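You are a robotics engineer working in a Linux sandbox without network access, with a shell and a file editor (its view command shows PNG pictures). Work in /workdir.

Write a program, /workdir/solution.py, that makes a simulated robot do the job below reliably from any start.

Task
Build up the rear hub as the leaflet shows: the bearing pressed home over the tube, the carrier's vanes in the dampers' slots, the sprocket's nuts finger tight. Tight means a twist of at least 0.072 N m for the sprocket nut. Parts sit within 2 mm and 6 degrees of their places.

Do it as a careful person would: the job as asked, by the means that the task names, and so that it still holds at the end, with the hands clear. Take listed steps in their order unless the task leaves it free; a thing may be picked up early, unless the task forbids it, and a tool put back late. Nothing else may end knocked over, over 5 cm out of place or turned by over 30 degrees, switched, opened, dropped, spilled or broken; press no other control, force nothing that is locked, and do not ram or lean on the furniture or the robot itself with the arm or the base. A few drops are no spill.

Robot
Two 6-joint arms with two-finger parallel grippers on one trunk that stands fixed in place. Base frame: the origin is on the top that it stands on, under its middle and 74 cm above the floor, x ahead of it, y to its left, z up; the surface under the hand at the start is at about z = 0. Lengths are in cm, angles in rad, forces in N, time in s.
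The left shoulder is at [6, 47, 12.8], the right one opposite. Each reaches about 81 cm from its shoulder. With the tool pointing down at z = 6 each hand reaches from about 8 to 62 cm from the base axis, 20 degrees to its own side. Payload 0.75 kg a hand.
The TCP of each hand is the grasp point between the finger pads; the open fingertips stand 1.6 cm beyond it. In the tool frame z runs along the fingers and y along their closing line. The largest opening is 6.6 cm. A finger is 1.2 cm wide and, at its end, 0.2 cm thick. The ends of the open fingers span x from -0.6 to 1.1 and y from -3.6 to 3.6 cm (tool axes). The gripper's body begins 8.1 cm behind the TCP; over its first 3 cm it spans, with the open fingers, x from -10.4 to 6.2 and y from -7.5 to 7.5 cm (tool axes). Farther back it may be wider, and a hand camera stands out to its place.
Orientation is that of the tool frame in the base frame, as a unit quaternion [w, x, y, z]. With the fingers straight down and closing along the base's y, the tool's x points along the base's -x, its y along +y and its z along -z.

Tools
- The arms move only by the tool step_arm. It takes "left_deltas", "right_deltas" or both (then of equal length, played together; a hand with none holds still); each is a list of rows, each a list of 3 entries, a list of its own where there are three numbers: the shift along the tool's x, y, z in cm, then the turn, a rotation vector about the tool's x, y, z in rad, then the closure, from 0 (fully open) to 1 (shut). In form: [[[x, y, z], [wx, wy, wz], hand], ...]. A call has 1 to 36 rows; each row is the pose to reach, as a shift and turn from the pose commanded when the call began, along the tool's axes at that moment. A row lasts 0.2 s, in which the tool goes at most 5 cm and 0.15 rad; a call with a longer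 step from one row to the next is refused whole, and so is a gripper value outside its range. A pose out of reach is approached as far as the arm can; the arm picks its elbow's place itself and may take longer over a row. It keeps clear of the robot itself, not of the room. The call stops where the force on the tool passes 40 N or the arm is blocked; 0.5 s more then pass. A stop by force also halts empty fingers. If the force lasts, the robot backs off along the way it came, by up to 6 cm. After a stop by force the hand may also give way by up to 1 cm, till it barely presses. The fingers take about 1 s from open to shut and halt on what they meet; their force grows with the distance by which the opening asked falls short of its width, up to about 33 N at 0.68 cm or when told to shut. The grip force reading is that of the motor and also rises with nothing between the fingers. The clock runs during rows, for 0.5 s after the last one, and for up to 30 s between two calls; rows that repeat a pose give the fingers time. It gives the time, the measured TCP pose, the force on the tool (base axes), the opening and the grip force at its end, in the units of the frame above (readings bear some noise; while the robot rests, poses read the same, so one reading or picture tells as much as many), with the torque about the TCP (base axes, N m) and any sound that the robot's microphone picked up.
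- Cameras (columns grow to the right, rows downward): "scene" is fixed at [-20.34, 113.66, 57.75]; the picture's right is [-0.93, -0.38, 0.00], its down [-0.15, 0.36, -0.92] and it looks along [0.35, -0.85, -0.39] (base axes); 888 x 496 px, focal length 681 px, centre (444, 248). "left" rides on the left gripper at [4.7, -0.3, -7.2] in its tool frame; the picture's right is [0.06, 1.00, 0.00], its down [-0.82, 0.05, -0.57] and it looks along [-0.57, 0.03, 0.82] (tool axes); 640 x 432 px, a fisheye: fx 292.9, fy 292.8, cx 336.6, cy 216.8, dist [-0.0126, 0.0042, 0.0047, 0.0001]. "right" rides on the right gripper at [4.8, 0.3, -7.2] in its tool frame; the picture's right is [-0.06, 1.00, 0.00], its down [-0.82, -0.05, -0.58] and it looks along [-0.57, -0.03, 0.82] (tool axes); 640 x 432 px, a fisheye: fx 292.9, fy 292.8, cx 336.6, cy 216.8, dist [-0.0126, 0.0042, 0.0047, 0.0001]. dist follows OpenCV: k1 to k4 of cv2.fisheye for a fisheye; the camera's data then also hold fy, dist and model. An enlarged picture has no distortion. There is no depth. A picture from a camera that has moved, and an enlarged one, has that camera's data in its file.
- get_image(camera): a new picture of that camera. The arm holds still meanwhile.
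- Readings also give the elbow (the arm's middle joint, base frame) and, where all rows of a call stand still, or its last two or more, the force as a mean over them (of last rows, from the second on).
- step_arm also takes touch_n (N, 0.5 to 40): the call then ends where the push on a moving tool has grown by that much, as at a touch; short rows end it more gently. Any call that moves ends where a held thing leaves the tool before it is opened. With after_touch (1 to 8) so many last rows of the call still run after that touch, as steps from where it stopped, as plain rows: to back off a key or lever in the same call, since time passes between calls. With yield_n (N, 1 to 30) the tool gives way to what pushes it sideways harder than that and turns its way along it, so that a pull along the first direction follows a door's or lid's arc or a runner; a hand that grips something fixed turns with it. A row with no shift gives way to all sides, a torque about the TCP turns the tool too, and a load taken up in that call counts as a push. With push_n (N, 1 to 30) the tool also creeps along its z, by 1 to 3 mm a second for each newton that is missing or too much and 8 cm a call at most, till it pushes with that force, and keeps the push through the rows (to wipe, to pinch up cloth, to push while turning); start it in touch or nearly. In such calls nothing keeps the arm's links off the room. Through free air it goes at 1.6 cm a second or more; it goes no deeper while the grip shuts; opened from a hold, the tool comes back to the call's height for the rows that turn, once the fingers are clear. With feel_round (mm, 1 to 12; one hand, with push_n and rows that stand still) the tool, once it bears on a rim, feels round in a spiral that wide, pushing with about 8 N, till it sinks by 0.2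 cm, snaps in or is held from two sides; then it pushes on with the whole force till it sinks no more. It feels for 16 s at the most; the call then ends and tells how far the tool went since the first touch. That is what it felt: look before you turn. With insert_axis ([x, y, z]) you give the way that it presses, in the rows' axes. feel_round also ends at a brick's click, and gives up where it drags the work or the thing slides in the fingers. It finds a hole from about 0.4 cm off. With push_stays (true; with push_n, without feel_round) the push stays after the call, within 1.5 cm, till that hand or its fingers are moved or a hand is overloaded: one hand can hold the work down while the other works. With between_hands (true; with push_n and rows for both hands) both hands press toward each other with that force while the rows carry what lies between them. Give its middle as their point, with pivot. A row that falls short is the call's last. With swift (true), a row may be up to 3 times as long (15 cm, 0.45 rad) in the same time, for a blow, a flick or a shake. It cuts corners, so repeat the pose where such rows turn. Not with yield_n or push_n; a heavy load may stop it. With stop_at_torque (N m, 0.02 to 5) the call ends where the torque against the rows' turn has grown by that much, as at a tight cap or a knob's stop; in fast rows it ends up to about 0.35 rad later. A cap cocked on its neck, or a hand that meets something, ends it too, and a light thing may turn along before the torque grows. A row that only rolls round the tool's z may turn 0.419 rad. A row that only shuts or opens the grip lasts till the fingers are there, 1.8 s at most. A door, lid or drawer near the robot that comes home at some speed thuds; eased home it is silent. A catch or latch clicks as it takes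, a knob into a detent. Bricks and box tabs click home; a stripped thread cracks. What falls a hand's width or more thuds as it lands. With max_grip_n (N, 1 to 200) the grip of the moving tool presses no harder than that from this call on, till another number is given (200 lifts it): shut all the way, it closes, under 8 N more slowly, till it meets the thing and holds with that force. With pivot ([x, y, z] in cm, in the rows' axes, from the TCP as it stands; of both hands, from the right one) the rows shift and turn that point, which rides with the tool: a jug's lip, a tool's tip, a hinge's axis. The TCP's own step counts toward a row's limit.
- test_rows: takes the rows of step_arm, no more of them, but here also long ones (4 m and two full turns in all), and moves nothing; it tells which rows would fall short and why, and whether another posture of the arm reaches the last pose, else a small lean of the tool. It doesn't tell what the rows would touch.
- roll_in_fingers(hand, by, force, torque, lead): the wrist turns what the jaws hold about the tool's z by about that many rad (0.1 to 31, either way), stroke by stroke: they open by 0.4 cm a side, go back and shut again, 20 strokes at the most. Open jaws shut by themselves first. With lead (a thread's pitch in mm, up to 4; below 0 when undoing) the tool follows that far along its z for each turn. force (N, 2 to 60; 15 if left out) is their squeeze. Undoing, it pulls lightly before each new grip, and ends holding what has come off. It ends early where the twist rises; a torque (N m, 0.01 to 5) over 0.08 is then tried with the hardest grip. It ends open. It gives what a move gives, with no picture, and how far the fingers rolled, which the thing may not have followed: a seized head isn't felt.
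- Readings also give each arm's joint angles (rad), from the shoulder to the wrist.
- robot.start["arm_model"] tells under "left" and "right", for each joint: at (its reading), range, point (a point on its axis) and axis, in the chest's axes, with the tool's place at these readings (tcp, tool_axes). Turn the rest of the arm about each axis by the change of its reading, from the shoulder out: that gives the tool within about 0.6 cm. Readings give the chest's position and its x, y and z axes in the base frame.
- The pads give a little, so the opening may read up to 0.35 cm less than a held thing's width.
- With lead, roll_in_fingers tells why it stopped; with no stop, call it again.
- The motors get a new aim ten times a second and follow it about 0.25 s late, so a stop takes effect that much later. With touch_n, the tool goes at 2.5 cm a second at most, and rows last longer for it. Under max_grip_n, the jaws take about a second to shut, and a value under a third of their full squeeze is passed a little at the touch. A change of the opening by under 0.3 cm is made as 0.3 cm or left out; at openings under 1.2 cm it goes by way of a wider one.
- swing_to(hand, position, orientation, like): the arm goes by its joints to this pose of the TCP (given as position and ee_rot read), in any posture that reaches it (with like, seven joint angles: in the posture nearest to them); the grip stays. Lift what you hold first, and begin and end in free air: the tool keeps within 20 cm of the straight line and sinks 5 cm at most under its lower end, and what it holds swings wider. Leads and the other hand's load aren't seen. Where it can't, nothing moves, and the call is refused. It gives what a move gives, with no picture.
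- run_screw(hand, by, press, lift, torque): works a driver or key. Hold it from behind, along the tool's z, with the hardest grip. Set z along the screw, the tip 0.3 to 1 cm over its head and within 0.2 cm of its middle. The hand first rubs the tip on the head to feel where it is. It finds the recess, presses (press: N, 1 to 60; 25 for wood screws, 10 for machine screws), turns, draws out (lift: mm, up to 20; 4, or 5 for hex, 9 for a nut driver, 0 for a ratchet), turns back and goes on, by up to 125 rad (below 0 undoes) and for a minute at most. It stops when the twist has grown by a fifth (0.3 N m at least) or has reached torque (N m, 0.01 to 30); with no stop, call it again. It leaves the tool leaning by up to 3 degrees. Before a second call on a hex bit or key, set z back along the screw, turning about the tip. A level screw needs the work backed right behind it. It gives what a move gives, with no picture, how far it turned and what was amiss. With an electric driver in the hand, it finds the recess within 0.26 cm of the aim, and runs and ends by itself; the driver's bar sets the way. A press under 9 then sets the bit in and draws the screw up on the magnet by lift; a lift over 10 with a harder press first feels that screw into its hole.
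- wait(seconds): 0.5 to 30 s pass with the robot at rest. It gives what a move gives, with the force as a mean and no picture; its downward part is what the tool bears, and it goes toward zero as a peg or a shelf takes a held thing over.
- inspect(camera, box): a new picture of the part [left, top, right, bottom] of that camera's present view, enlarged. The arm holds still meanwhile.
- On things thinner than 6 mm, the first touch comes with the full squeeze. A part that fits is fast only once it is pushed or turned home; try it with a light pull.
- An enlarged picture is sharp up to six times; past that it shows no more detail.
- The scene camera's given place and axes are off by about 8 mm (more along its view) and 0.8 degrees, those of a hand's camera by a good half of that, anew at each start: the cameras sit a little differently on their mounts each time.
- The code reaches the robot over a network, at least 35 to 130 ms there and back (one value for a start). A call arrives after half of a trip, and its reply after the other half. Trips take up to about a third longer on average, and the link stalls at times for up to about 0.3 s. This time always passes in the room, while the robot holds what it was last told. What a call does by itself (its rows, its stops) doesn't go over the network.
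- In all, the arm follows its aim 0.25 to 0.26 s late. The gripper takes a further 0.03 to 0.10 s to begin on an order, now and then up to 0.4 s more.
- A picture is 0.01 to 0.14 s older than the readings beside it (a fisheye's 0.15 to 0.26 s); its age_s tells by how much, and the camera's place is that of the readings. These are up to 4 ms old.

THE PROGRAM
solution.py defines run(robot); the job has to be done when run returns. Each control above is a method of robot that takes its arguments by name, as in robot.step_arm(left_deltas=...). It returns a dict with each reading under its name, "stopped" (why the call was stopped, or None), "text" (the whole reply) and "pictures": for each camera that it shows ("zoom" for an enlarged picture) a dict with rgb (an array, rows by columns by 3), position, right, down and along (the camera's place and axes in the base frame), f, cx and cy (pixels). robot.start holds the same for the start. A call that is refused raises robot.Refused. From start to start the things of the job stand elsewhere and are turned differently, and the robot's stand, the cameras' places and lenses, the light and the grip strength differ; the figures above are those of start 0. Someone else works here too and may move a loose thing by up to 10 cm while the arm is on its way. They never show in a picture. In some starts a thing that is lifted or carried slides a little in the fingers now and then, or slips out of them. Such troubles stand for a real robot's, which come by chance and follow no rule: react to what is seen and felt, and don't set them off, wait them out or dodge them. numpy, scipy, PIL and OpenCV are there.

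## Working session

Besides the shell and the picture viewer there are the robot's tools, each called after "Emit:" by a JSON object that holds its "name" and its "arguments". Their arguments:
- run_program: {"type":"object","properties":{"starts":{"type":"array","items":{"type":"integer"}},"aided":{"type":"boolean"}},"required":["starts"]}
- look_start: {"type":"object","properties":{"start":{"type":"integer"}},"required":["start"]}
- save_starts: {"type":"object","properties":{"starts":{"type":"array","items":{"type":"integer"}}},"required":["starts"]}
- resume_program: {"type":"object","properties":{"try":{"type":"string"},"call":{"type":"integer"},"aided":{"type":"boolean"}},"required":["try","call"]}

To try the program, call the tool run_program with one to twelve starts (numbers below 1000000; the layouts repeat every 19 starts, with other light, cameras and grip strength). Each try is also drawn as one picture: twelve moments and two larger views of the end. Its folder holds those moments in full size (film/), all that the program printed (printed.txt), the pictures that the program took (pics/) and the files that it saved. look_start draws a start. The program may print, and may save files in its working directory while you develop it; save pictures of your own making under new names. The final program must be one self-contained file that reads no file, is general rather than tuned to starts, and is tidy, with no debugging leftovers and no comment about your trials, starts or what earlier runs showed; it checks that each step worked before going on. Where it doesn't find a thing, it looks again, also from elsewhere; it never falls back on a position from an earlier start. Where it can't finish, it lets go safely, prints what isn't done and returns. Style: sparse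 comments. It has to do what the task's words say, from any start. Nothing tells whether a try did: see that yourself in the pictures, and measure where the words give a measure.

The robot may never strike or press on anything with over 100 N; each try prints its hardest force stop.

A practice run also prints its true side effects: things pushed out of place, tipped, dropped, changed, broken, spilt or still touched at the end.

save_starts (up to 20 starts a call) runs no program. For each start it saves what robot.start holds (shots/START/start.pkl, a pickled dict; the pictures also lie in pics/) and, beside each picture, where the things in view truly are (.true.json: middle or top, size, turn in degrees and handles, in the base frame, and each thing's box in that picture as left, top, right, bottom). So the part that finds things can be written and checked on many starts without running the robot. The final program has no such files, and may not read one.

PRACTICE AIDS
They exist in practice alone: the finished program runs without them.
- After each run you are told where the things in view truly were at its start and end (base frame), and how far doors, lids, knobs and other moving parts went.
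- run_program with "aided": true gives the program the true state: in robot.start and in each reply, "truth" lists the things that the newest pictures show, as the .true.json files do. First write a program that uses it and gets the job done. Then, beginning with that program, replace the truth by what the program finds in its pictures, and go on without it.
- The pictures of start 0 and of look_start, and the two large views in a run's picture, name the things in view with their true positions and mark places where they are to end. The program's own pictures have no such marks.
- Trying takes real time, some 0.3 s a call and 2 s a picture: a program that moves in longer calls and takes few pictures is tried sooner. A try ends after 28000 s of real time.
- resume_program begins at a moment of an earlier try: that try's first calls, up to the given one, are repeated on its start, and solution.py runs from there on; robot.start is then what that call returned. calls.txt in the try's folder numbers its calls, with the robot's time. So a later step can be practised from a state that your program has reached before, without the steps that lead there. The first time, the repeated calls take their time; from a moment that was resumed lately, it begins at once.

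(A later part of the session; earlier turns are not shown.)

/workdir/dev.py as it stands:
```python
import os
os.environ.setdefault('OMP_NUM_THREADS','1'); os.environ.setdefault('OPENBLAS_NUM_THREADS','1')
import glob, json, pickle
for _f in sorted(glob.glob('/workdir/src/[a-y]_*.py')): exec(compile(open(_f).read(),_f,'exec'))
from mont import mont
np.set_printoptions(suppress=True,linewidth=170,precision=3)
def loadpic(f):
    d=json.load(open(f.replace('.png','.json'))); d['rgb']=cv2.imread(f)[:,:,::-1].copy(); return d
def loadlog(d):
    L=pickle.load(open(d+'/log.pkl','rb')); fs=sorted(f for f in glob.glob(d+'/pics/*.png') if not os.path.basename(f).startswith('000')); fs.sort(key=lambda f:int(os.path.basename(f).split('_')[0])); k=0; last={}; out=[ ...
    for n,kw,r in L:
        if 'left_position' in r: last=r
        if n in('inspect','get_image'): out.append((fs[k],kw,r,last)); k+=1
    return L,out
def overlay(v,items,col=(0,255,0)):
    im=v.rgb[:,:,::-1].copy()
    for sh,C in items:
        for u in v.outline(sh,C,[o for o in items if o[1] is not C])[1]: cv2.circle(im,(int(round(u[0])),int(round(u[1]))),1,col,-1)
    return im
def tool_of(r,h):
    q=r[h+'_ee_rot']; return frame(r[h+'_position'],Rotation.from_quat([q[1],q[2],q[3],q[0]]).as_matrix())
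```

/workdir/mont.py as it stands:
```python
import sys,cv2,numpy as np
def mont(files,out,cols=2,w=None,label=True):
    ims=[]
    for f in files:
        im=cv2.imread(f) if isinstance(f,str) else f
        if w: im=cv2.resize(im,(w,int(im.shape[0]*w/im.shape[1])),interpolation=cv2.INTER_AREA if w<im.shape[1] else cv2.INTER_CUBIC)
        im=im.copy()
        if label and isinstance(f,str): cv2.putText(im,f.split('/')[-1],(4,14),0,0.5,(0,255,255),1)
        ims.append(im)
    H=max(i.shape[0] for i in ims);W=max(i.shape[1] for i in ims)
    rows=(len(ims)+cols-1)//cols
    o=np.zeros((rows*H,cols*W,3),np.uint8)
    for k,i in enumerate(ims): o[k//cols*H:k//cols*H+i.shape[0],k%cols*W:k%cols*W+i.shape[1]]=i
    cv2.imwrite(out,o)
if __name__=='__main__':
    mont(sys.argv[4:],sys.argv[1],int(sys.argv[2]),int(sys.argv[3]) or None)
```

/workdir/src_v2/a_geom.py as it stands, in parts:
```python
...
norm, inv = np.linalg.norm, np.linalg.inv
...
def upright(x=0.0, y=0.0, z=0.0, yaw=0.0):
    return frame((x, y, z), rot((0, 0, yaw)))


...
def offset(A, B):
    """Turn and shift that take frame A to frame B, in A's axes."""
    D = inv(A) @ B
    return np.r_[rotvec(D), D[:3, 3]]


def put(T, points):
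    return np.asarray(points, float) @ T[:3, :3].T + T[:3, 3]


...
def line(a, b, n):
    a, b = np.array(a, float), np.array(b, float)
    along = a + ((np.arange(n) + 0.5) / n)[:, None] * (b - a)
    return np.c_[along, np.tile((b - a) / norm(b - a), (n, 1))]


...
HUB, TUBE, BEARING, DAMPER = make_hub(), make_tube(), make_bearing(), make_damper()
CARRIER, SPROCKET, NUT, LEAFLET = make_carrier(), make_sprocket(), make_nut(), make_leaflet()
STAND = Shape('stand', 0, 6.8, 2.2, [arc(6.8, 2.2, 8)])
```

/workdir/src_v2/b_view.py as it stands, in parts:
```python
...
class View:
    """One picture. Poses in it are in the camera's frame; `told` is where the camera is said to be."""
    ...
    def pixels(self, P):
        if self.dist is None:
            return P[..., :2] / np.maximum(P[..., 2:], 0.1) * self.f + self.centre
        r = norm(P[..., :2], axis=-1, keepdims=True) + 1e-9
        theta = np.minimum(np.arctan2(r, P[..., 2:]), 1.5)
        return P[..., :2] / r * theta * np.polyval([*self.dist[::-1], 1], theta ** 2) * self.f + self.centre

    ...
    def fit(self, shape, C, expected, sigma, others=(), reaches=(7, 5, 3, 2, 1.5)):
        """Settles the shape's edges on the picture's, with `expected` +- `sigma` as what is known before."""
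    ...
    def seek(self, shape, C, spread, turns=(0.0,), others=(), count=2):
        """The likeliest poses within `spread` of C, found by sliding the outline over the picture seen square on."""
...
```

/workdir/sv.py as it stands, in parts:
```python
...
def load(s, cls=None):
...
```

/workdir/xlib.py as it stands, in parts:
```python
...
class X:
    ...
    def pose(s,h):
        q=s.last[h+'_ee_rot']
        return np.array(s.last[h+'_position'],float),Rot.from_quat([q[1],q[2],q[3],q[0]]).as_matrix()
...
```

View /tmp/m.png

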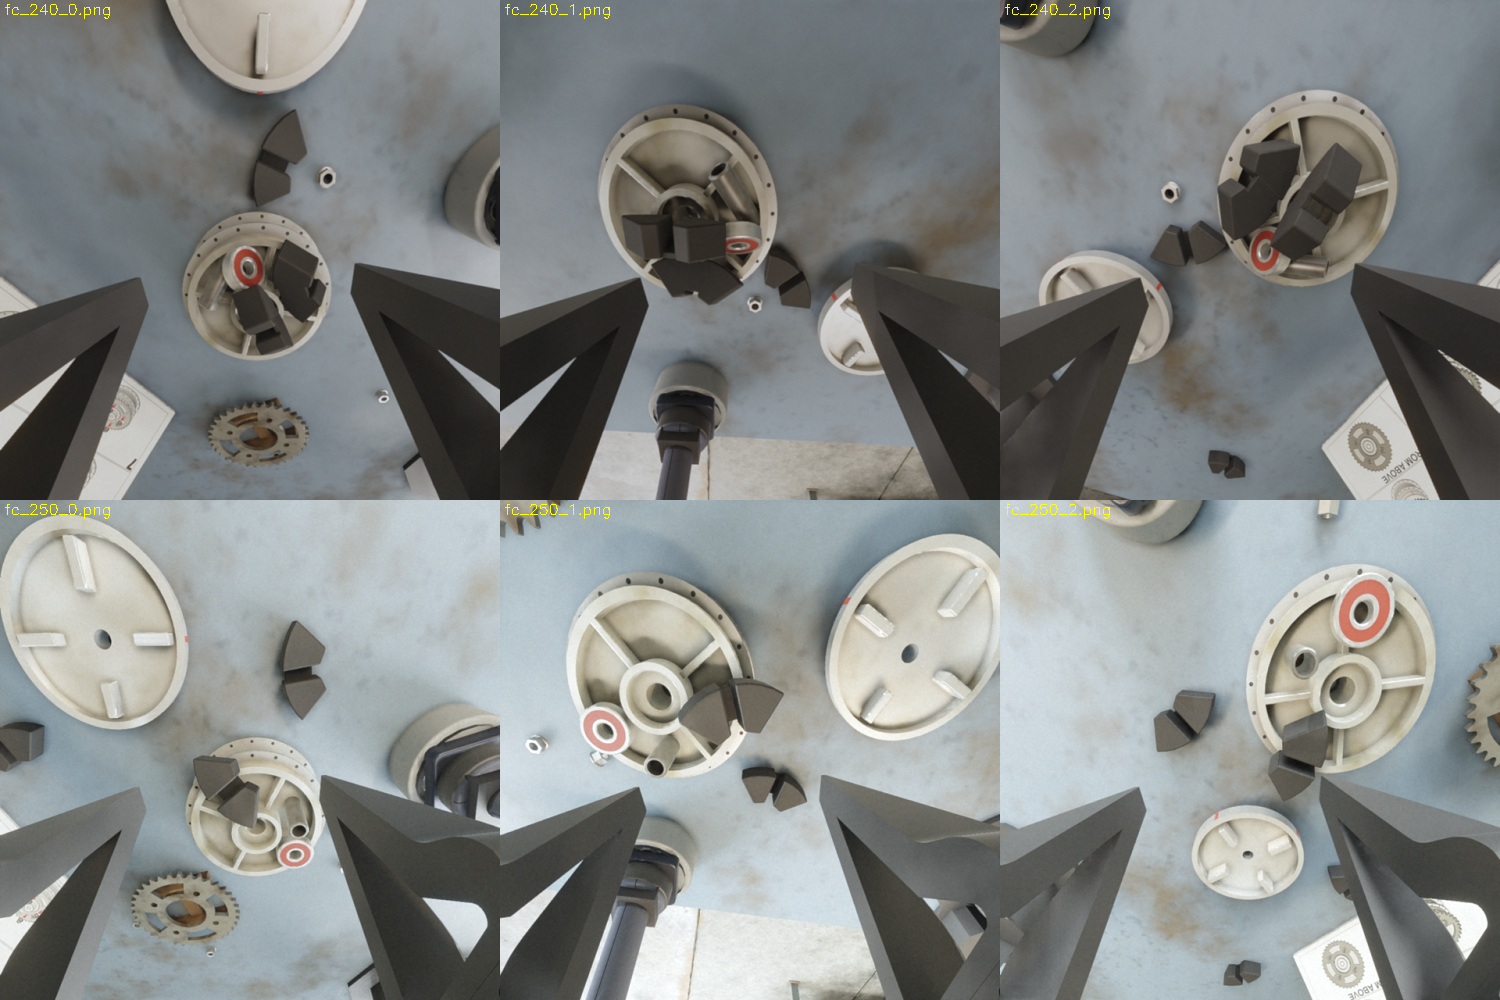

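```bash
cd /workdir && cat > dd.py <<'E'
from dev import *
SH={s.name:s for s in (HUB,TUBE,BEARING,DAMPER,CARRIER,SPROCKET,NUT,STAND)}
def mkview(d):
    v=View(dict(rgb=d['rgb'],f=d['f'][0],fy=d['f'][1],cx=d['centre'][0]+.5,cy=d['centre'][1]+.5,position=d['pose'][:3,3],right=d['pose'][:3,0],down=d['pose'][:3,1],along=d['pose'][:3,2]))
    v.free=np.unpackbits(d['free']).reshape(640,640); v.load=None; v.truth=d['truth']; return v
def drops(n): return pickle.load(open('runs/029_start%d/drops.pkl'%n,'rb'))
def rect(v,T,z,half,px=50):
    s=(np.arange(int(2*half*px))+.5)/px-half
    P=np.stack(np.broadcast_arrays(s[None,:],-s[:,None],z),-1)
    uv=v.pixels(put(inv(v.pose)@T,P)).astype(np.float32)
    im=cv2.remap(v.rgb[:,:,::-1],uv,None,cv2.INTER_CUBIC).copy()
    for k in range(-int(half),int(half)+1):
        c=int((k+half)*px); cv2.line(im,(c,0),(c,8),(0,0,255),1); cv2.line(im,(0,c),(8,c),(0,0,255),1)
        for j in range(-int(half),int(half)+1): cv2.circle(im,(c,int((j+half)*px)),1,(255,0,0),-1)
    return im
E
cat > t1.py <<'E'
from dd import *
e=drops(250)[6]; V=[mkview(d) for d in e['views']]
T=upright(26.0,-19.8,0,np.radians(71))
ims=[rect(v,T,z,7.5,45) for z in (4.6,2.85) for v in V[:2]]
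cv2.imwrite('/tmp/m.png',np.vstack([np.hstack(ims[:2]),np.hstack(ims[2:])]))
print([v.pose[:3,3] for v in V])
E
python3 t1.py
```

```text
[array([ 14.509, -17.134,  29.868]), array([25.252, -7.906, 29.487]), array([12.115, -3.008, 29.622]), array([ 11.004, -28.071,  22.639])]
```

View /tmp/m.png

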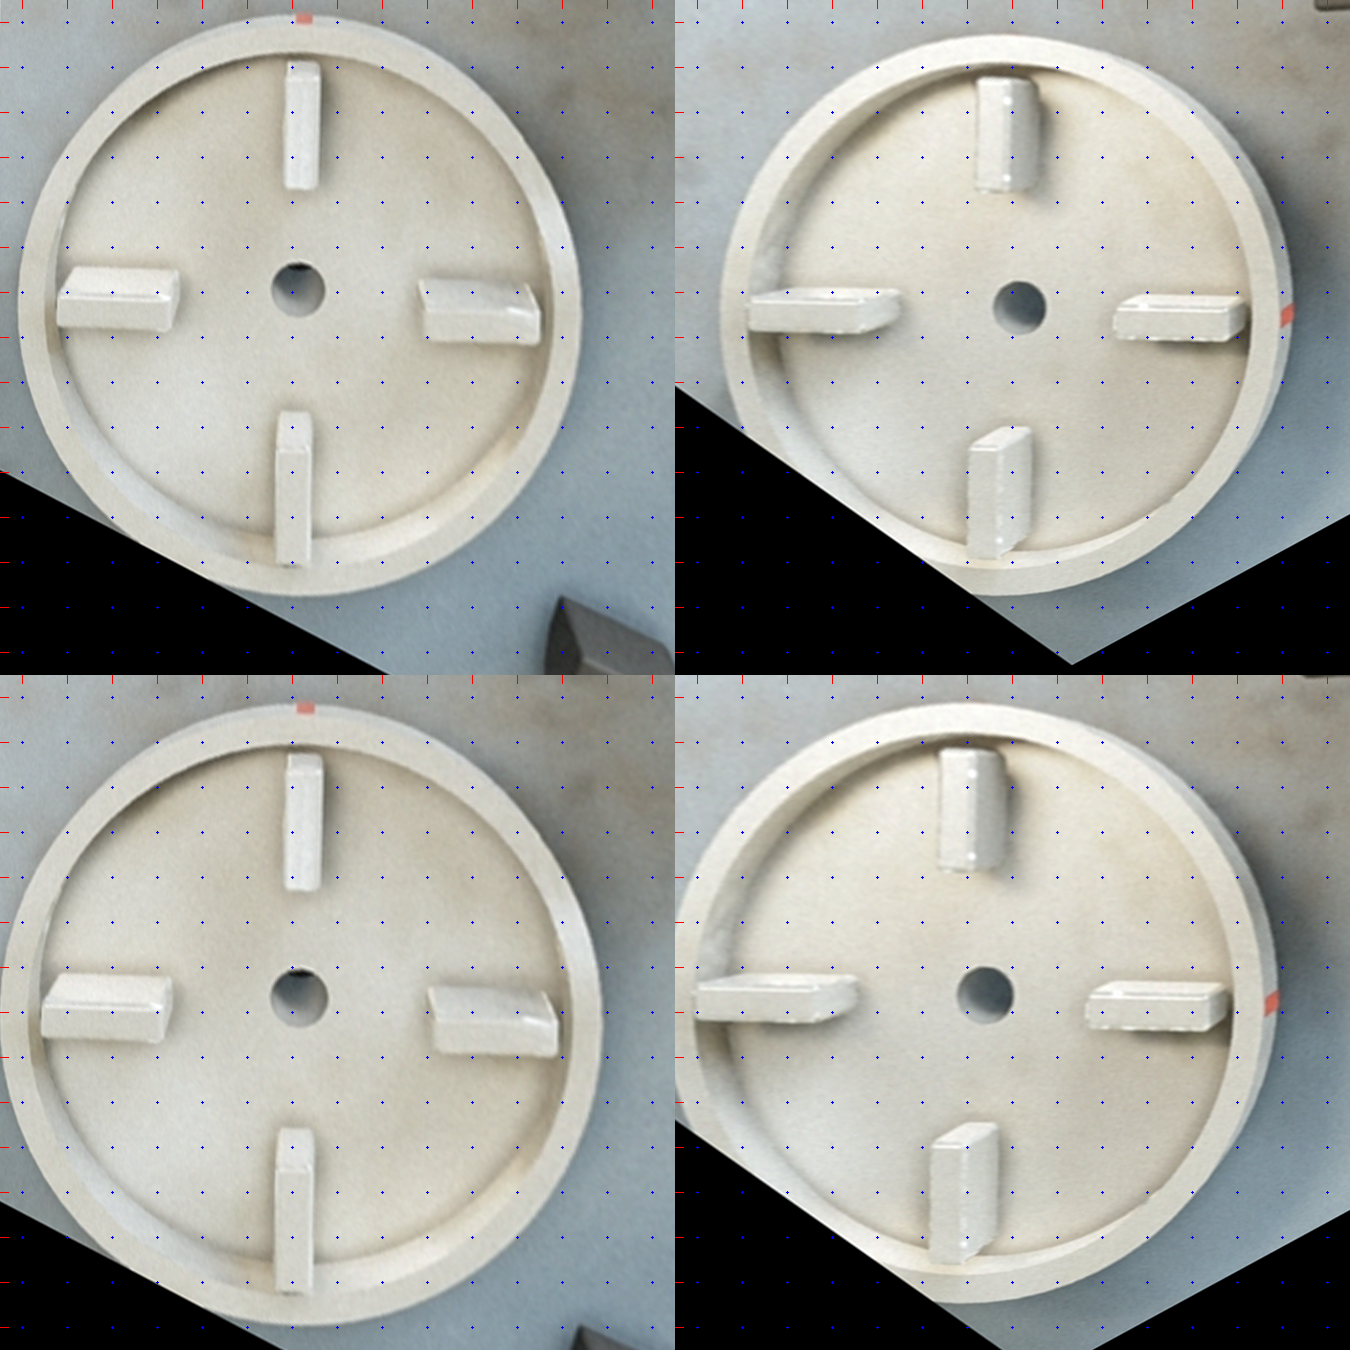

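```bash
cd /workdir && cat > t1.py <<'E'
from dd import *
for n in (240,241,242,243,244,245,246,248,250,257):
  D=drops(n)
  for k in (0,):
    e=D[k]; V=[mkview(d) for d in e['views']]
    H=[p for nm,p,f in e['known'] if nm=='hub'][0]
    t=[t for t in V[0].truth if 'hub' in t['name']][0]
    print(n,k,'hub-truth',H[:2,3]-t['centre'][:2])
    for v in V:
        C=inv(v.pose)@H
        m=max((v.fit(HUB,D_,D_,(0.02,0.02,0.2,1,1,.5)) for D_ in [C]+v.seek(HUB,C,1.5)),key=lambda m:m.score)
        d=offset(H,v.pose@m.pose)
        m2=max((v.fit(HUB,D_,D_,(0.004,0.004,0.2,1,1,.03)) for D_ in [C]+v.seek(HUB,C,1.5)),key=lambda m:m.score)
        d2=offset(H,v.pose@m2.pose)
        print('   %.2f'%m.score,np.degrees(d[:3]).round(1),d[3:].round(2),'  %.2f'%m2.score,d2[3:].round(2))
E
python3 t1.py
```

```text
240 0 hub-truth [ 0.147 -0.098]
   0.78 [-0.2  0.1 -0.1] [-0.03 -0.05 -0.07]   0.77 [-0.04 -0.06 -0.03]
   0.77 [-0.2  0.1  0.2] [-0.07 -0.01 -0.04]   0.77 [-0.06 -0.   -0.02]
   0.71 [ 0.2  0.4 -0.1] [-0.06 -0.05 -0.09]   0.69 [-0.04 -0.06 -0.04]
   0.81 [-0.1 -0.1 -0.2] [ 0.07 -0.02 -0.02]   0.81 [ 0.06 -0.02 -0.01]
241 0 hub-truth [0.771 0.174]
   0.58 [-0.2  0.6  0.1] [-0.05  0.04 -0.02]   0.57 [-0.01  0.05 -0.01]
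   0.58 [-0.   0.3  0.4] [-0.04  0.03  0.09]   0.57 [-0.02  0.04  0.02]
   0.52 [0.3 0.1 0.3] [-0.05  0.05 -0.06]   0.52 [-0.04  0.04 -0.02]
   0.53 [-0.3  0.3 -0.1] [-0.07 -0.02 -0.02]   0.53 [-0.04  0.   -0.  ]
242 0 hub-truth [-0.061 -0.174]
   0.72 [-0.   0.3 -0. ] [ 0.   -0.09 -0.04]   0.71 [ 0.02 -0.09 -0.02]
   0.70 [-0.1  0.1  0.3] [-0.1  -0.06  0.  ]   0.70 [-0.09 -0.06  0.  ]
   0.68 [0.3 0.4 0.2] [-0.06 -0.06 -0.02]   0.67 [-0.03 -0.07 -0.01]
   0.72 [0.1 0.2 0.1] [-0.03 -0.02 -0.04]   0.71 [-0.04 -0.05 -0.02]
243 0 hub-truth [-0.071  0.099]
   0.77 [-0.2  0.1  0.2] [ 0.07 -0.15 -0.09]   0.76 [ 0.06 -0.11 -0.03]
   0.75 [-0.1  0.   0.1] [ 0.01 -0.1  -0.09]   0.74 [-0.01 -0.1  -0.04]
   0.76 [-0.2  0.2  0.1] [-0.03 -0.11 -0.1 ]   0.75 [-0.01 -0.08 -0.04]
   0.78 [ 0.1 -0.1  0.1] [ 0.03 -0.08 -0.09]   0.78 [-0.01 -0.02 -0.04]
244 0 hub-truth [0.079 0.002]
   0.60 [-0.3 -0.1  0. ] [-0.06 -0.06  0.05]   0.60 [-0.06 -0.02  0.01]
   0.66 [-0.1 -0.1  0.2] [0.03 0.07 0.03]   0.65 [0.02 0.07 0.01]
   0.62 [-0.1  0.4  0. ] [-0.03 -0.06  0.02]   0.62 [ 0.01 -0.06  0.  ]
   0.56 [-0.3 -0.3 -0.1] [ 0.13 -0.05  0.03]   0.56 [0.11 0.   0.  ]
245 0 hub-truth [0.718 0.282]
   0.22 [ 1.3 -1.   0.7] [ 1.25 -2.   -0.89]   0.18 [ 0.79 -1.41  0.  ]
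   0.22 [0.8 0.5 0.2] [ 0.61  0.76 -0.46]   0.18 [ 0.56  0.5  -0.  ]
   0.23 [ 0.4 -0.6  1.4] [-1.48 -1.14 -0.5 ]   0.19 [-1.47 -1.13 -0.01]
   0.31 [-0.4 -0.9  1.1] [-0.06 -0.03  0.13]   0.33 [-0.13 -0.03 -0.01]
246 0 hub-truth [0.228 0.059]
   0.78 [0.1 0.1 0.1] [-0.07  0.08  0.01]   0.78 [-0.06  0.08  0.  ]
   0.82 [-0.1  0.1  0.1] [-0.01  0.01  0.01]   0.81 [-0.    0.02  0.01]
   0.75 [-0.2  0.1  0. ] [-0.1  -0.03  0.09]   0.74 [-0.11 -0.04  0.03]
   0.85 [-0.  0.  0.] [ 0.02 -0.    0.01]   0.85 [ 0.03 -0.    0.  ]
248 0 hub-truth [0.234 0.056]
   0.23 [ 0.7 -0.3  0.4] [ 0.26 -1.15  0.27]   0.21 [ 0.32 -1.36  0.  ]
   0.25 [-0.  -0.2  0.3] [ 0.38  0.83 -0.47]   0.22 [ 0.24  0.7  -0.01]
   0.19 [-0.7 -0.1  2.4] [-1.86 -0.82 -0.64]   0.18 [-1.5  -0.58 -0.  ]
   0.28 [-0.7  0.5 -0.1] [-0.24  0.34  0.45]   0.27 [-0.05  0.15 -0.  ]
250 0 hub-truth [-0.083 -0.403]
   0.74 [-0.3 -0.4 -0.1] [ 0.04 -0.   -0.04]   0.73 [ 0.    0.   -0.02]
   0.73 [-0.1 -0.1  0. ] [-0.14  0.04 -0.05]   0.73 [-0.14  0.04 -0.02]
   0.70 [-0.1 -0.2 -0.1] [-0.07  0.01 -0.04]   0.70 [-0.1   0.02 -0.01]
   0.79 [-0.1 -0.5 -0.4] [0.12 0.06 0.06]   0.78 [0.11 0.1  0.02]
257 0 hub-truth [ 0.454 -0.053]
   0.78 [-0.2 -0.1 -0.2] [-0.06  0.12 -0.1 ]   0.77 [-0.07  0.1  -0.04]
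   0.80 [-0.4 -0.1  0. ] [-0.07  0.1  -0.02]   0.80 [-0.07  0.12 -0.01]
   0.71 [ 0.2  0.5 -0.1] [-0.06  0.12 -0.05]   0.70 [-0.03  0.1  -0.02]
   0.82 [-0.1 -0.1 -0.1] [-0.02  0.11 -0.1 ]   0.80 [-0.06  0.04 -0.04]
```

```bash
cd /workdir && cat > t1.py <<'E'
from dd import *
for s in SH.values(): print(s.name,round(s.level,2),len(s.edges))
for n in (240,241,242,243,244,245,246,248,250,257):
  D=drops(n)
  for k,e in enumerate(D):
    T=e['views'][0]['truth']; p=e['drop'][:3,3]
    c=sorted([t for t in T if e['shape'] in t['name'] and (e['shape']!='carrier' or 1)],key=lambda t:norm(np.array(t['centre'][:2])-p[:2]))
    print(n,k,e['shape'],p.round(1),[(np.round(np.array(t['centre'])-(p[0],p[1],0),1).tolist(),t['tilt']) for t in c[:1]],len(e['views']),len(e['known']))
E
python3 t1.py; cat x11.py | head -60
```

```text
hub 6.0 536
tube 4.8 84
bearing 1.2 176
damper 2.33 172
carrier 3.1 402
sprocket 0.6 444
nut 1.05 114
stand 2.2 8
240 0 tube [24.6 -5.4  9.3] [([-0.0, 0.2, 7.0], 0)] 4 12
240 1 damper [23.1 -4.1 10.4] [([-3.5, 2.2, 7.1], 157)] 4 11
240 2 bearing [24.1 -4.6  9.7] [([-0.6, -0.6, 6.9], 52)] 4 10
240 3 damper [24.4 -6.5 10.5] [([5.3, -3.9, 3.5], 180)] 4 9
240 4 nut [14.4 -7.7  9.5] [([0.0, 0.3, 0.5], 0)] 4 8
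240 5 damper [18.8 -2.  10.1] [([0.5, 0.5, 9.9], 28)] 4 7
240 6 carrier [22.5 -6.4 11.6] [([-8.2, -14.4, 2.3], 180)] 4 6
241 0 damper [18.  -0.1 10.1] [([-0.6, 0.2, 8.3], 0)] 4 13
241 1 tube [ 17.9 -13.5   9.9] [([4.7, -2.9, 0.8], 90)] 4 12
241 2 damper [16.1 -3.9 10.1] [([-0.7, 3.9, 5.8], 0)] 4 11
241 3 nut [12.2  9.   9.1] [([-3.6, -3.2, 0.5], 180)] 4 10
241 4 bearing [15.6 -2.5 10. ] [([-4.6, -4.9, 0.6], 180)] 4 9
241 5 carrier [16.  -5.1 11.6] [([1.1, -2.9, 6.0], 52)] 4 8
242 0 tube [24.4 -4.1  9.4] [([0.1, 0.2, 9.5], 0)] 4 13
242 1 damper [26.7 -5.9 10. ] [([0.4, 0.6, 7.2], 0)] 4 12
242 2 bearing [27.2 -5.7  9.5] [([0.1, 0.3, 9.0], 0)] 4 11
242 3 nut [ 30.3 -15.9  10.2] [([8.3, 6.9, 0.5], 0)] 4 10
242 4 carrier [ 23.3 -12.   11.5] [([3.8, 2.5, 6.5], 66)] 4 8
243 0 tube [23.4  0.2  9.3] [([-0.7, 9.4, 0.8], 90)] 4 13
243 1 damper [23.2 -5.2 10. ] [([-0.4, -1.0, 7.5], 14)] 4 12
243 2 bearing [27.5 -4.4 10.1] [([-0.8, -1.4, 6.2], 40)] 4 11
243 3 damper [21.5 -8.3 10.5] [([1.3, 1.9, 7.5], 15)] 4 10
243 4 nut [ 19.2 -13.4  10.3] [([1.5, 2.4, 0.8], 90)] 4 9
243 5 damper [16.4 -0.3 10.4] [([0.3, 0.2, 11.7], 14)] 4 8
243 6 carrier [32.3 -6.4 11.5] [([7.7, -12.0, 2.3], 0)] 4 7
244 0 damper [21.1 -1.7 10.6] [([0.2, -1.5, 8.0], 14)] 4 13
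244 1 tube [11.9  2.4  9.3] [([1.4, 5.0, 0.8], 90)] 4 12
244 2 damper [26.  -5.5 10.9] [([1.8, 3.7, 5.8], 0)] 4 11
244 3 nut [29.9  7.2  9.1] [([1.2, 5.7, 0.8], 90)] 4 10
244 4 bearing [22.8 -7.8 10. ] [([43.4, -25.8, 1.9], 90)] 4 9
244 5 carrier [20.1 -3.7 11.5] [([-14.7, -12.7, 2.3], 180)] 4 8
245 0 nut [25.9  2.4 10.2] [([-0.8, 1.0, 8.4], 90)] 4 13
245 1 nut [27.6  2.7 10.8] [([-0.3, -0.4, 8.5], 28)] 4 12
245 2 nut [22.3  3.8 10.7] [([-0.7, -0.0, 8.8], 0)] 4 11
245 3 damper [21.2 -2.8 11.5] [([-1.2, -0.4, 10.3], 40)] 4 10
245 4 damper [19.6 -3.6 11.2] [([1.9, 2.6, 5.8], 0)] 4 9
245 5 nut [21.9 -0.8 10.9] [([-0.5, -0.3, 8.8], 0)] 4 8
246 0 tube [18.5  0.3  8.7] [([-2.5, 0.4, 6.4], 63)] 4 13
246 1 damper [17.8 -1.8 10. ] [([-0.9, -0.5, 7.7], 15)] 4 12
246 2 bearing [24.  -3.8  9.5] [([-0.2, 0.0, 6.6], 0)] 4 11
246 3 damper [16.3 -7.2 10.5] [([0.6, 4.9, 7.7], 15)] 4 10
246 4 nut [13.7 11.3  9.4] [([-2.9, 2.3, 0.8], 90)] 4 9
246 5 damper [18.  -4.3  9.9] [([-2.1, 3.6, 7.4], 7)] 4 8
246 6 carrier [25.7 -5.5 11.3] [([1.2, -1.1, 6.0], 51)] 4 7
248 0 nut [21.8  4.9 10.7] [([0.2, 0.3, 8.8], 0)] 4 13
248 1 nut [17.3  1.5 10.2] [([-3.1, 0.0, 8.4], 90)] 4 12
248 2 nut [22.5  3.6 10.8] [([-0.3, -0.8, 8.9], 11)] 4 11
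248 3 damper [17.4 -7.5 11.5] [([3.3, -8.3, 1.2], 0)] 4 10
248 4 damper [25.9 -5.4 11.7] [([-2.4, 6.1, 5.8], 0)] 4 9
250 0 tube [15.9 -2.5  9.1] [([-0.1, 0.4, 7.0], 0)] 4 13
250 1 damper [20.2 -4.7 10.2] [([0.2, -0.5, 7.9], 15)] 4 12
250 2 bearing [17.1  2.   9.9] [([-0.1, 0.2, 6.6], 0)] 4 11
250 3 damper [17.4 -6.2  9.9] [([3.0, 0.8, 7.9], 15)] 4 10
250 4 nut [ 11.9 -11.2   9.6] [([-0.1, 16.9, 0.8], 90)] 4 9
250 5 damper [22.9 -7.3  9.9] [([-2.6, 1.8, 7.8], 15)] 4 8
250 6 carrier [17.2 -9.3 11.2] [([8.8, -10.5, 2.3], 179)] 4 7
257 0 tube [22.7 -0.7  8.9] [([-0.2, -2.3, 6.4], 62)] 4 13
257 1 damper [22.7  5.6 10.7] [([-0.7, 0.9, 7.2], 0)] 4 12
257 2 bearing [17.6  1.3  9.6] [([-1.5, 0.2, 6.0], 149)] 4 11
257 3 damper [26.2 -5.3 10.7] [([-4.2, 11.8, 7.2], 0)] 4 10
257 4 nut [25.2 10.1  9.5] [([1.5, 0.4, 0.5], 0)] 4 9
257 5 damper [22.6 -7.8 10.5] [([-5.0, 1.6, 1.4], 9)] 4 8
257 6 carrier [15.8 -2.3 11.1] [([1.0, -5.8, 4.9], 33)] 4 7

# ---- dataset of drops (dev only)
def _collect(robot):
    job = Job(robot); job.attempt(job.survey, robot.Refused)
    seed = int(abs(robot.start['left_position'][0] * 100 + robot.start['right_position'][1] * 1000 + robot.start['left_joint angles'][1] * 1e4)); rng = np.random.default_rng(seed)
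    stage = int(abs(robot.start['pictures']['scene']['position'][0] * 100)) % 4
    job.attempt(job.settle_hub, robot.Refused)
    fits = [[], [DAMPER] * 2, [DAMPER] * 4 + [CARRIER], [DAMPER, DAMPER, CARRIER, SPROCKET]][stage]
    drops = [[(TUBE, 4), (DAMPER, 5), (BEARING, 5), (DAMPER, 8), (NUT, 16), (DAMPER, 9), (CARRIER, 9)],
             [(DAMPER, 4), (TUBE, 16), (DAMPER, 7), (NUT, 16), (BEARING, 8), (CARRIER, 6)],
             [(NUT, 16), (TUBE, 16), (NUT, 16), (SPROCKET, 6)],
             [(NUT, 5), (NUT, 5), (NUT, 6), (DAMPER, 9), (DAMPER, 9), (NUT, 4)]][stage]
    for s in fits: job.attempt(lambda: job.insert(s), robot.Refused)
    out = []
    for shape, r in drops:
        try:
            job.failures = 0
            ts = [t for t in job.loose(shape) if t.known]
            way = ts and job.plan(ts, lambda arm, grip: 0.1 * arm.span(job.hub.pose))
            if not way: continue
            thing, arm = way[:2]; job.pick(*way)
            xy = job.hub.xy + polar(r * rng.uniform(0.5, 1.1), arm.bearing(job.hub.pose) + PI + rng.uniform(-1.5, 1.5))
            H = leaning(rng.uniform(0, 0.3), rng.uniform(0, 6.3)) @ upright(yaw=arm.bearing(job.hub.pose))
            H = frame((*xy, job.crown.top + 2.5 + 0.3 * shape.radius) - (H @ arm.held)[:3, 3]) @ H
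            job.travel(arm, H); thing.pose = arm.hand @ arm.held; arm.load = None; thing.known = False
            arm.jaws(arm.OPEN if shape is not SPROCKET else 2.2); arm.rise(4); arm.set_opening(arm.OPEN)
            point = np.r_[thing.xy, 4]; views = []
            for twist, leans in ((0, (0, .15, .3, .45)), (2.1, (0, .15, .3, .45)), (-2.1, (0, .15, .3, .45)), (0, (0.5, 0.4))):
                V = job.vantage(arm, point, 27, twist, leans)
                if V is not None:
                    job.travel(arm, V); v = arm.look(box=(166, 0, 506, 340)); v.arm = None
                    views.append(dict(rgb=v.rgb, f=v.f, centre=v.centre, pose=v.pose, free=np.packbits(v.free), truth=_R.last_truth))
            out.append(dict(shape=shape.name, drop=thing.pose, views=views, known=[(t.shape.name, t.pose, t.fitted) for t in job.standing()], leaflet=job.leaflet))
            T_('DROP', shape.name, len(views), _true(shape, thing.pose)); _pk.dump(out, open('drops.pkl', 'wb'))
        except (Hitch, robot.Refused):
            job.failures = 1
            try: job.regroup(); [job.set_down(a) for a in job.arms if a.load]
            except Exception: pass
    print('stage', stage, len(out))
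_run = _collect
```

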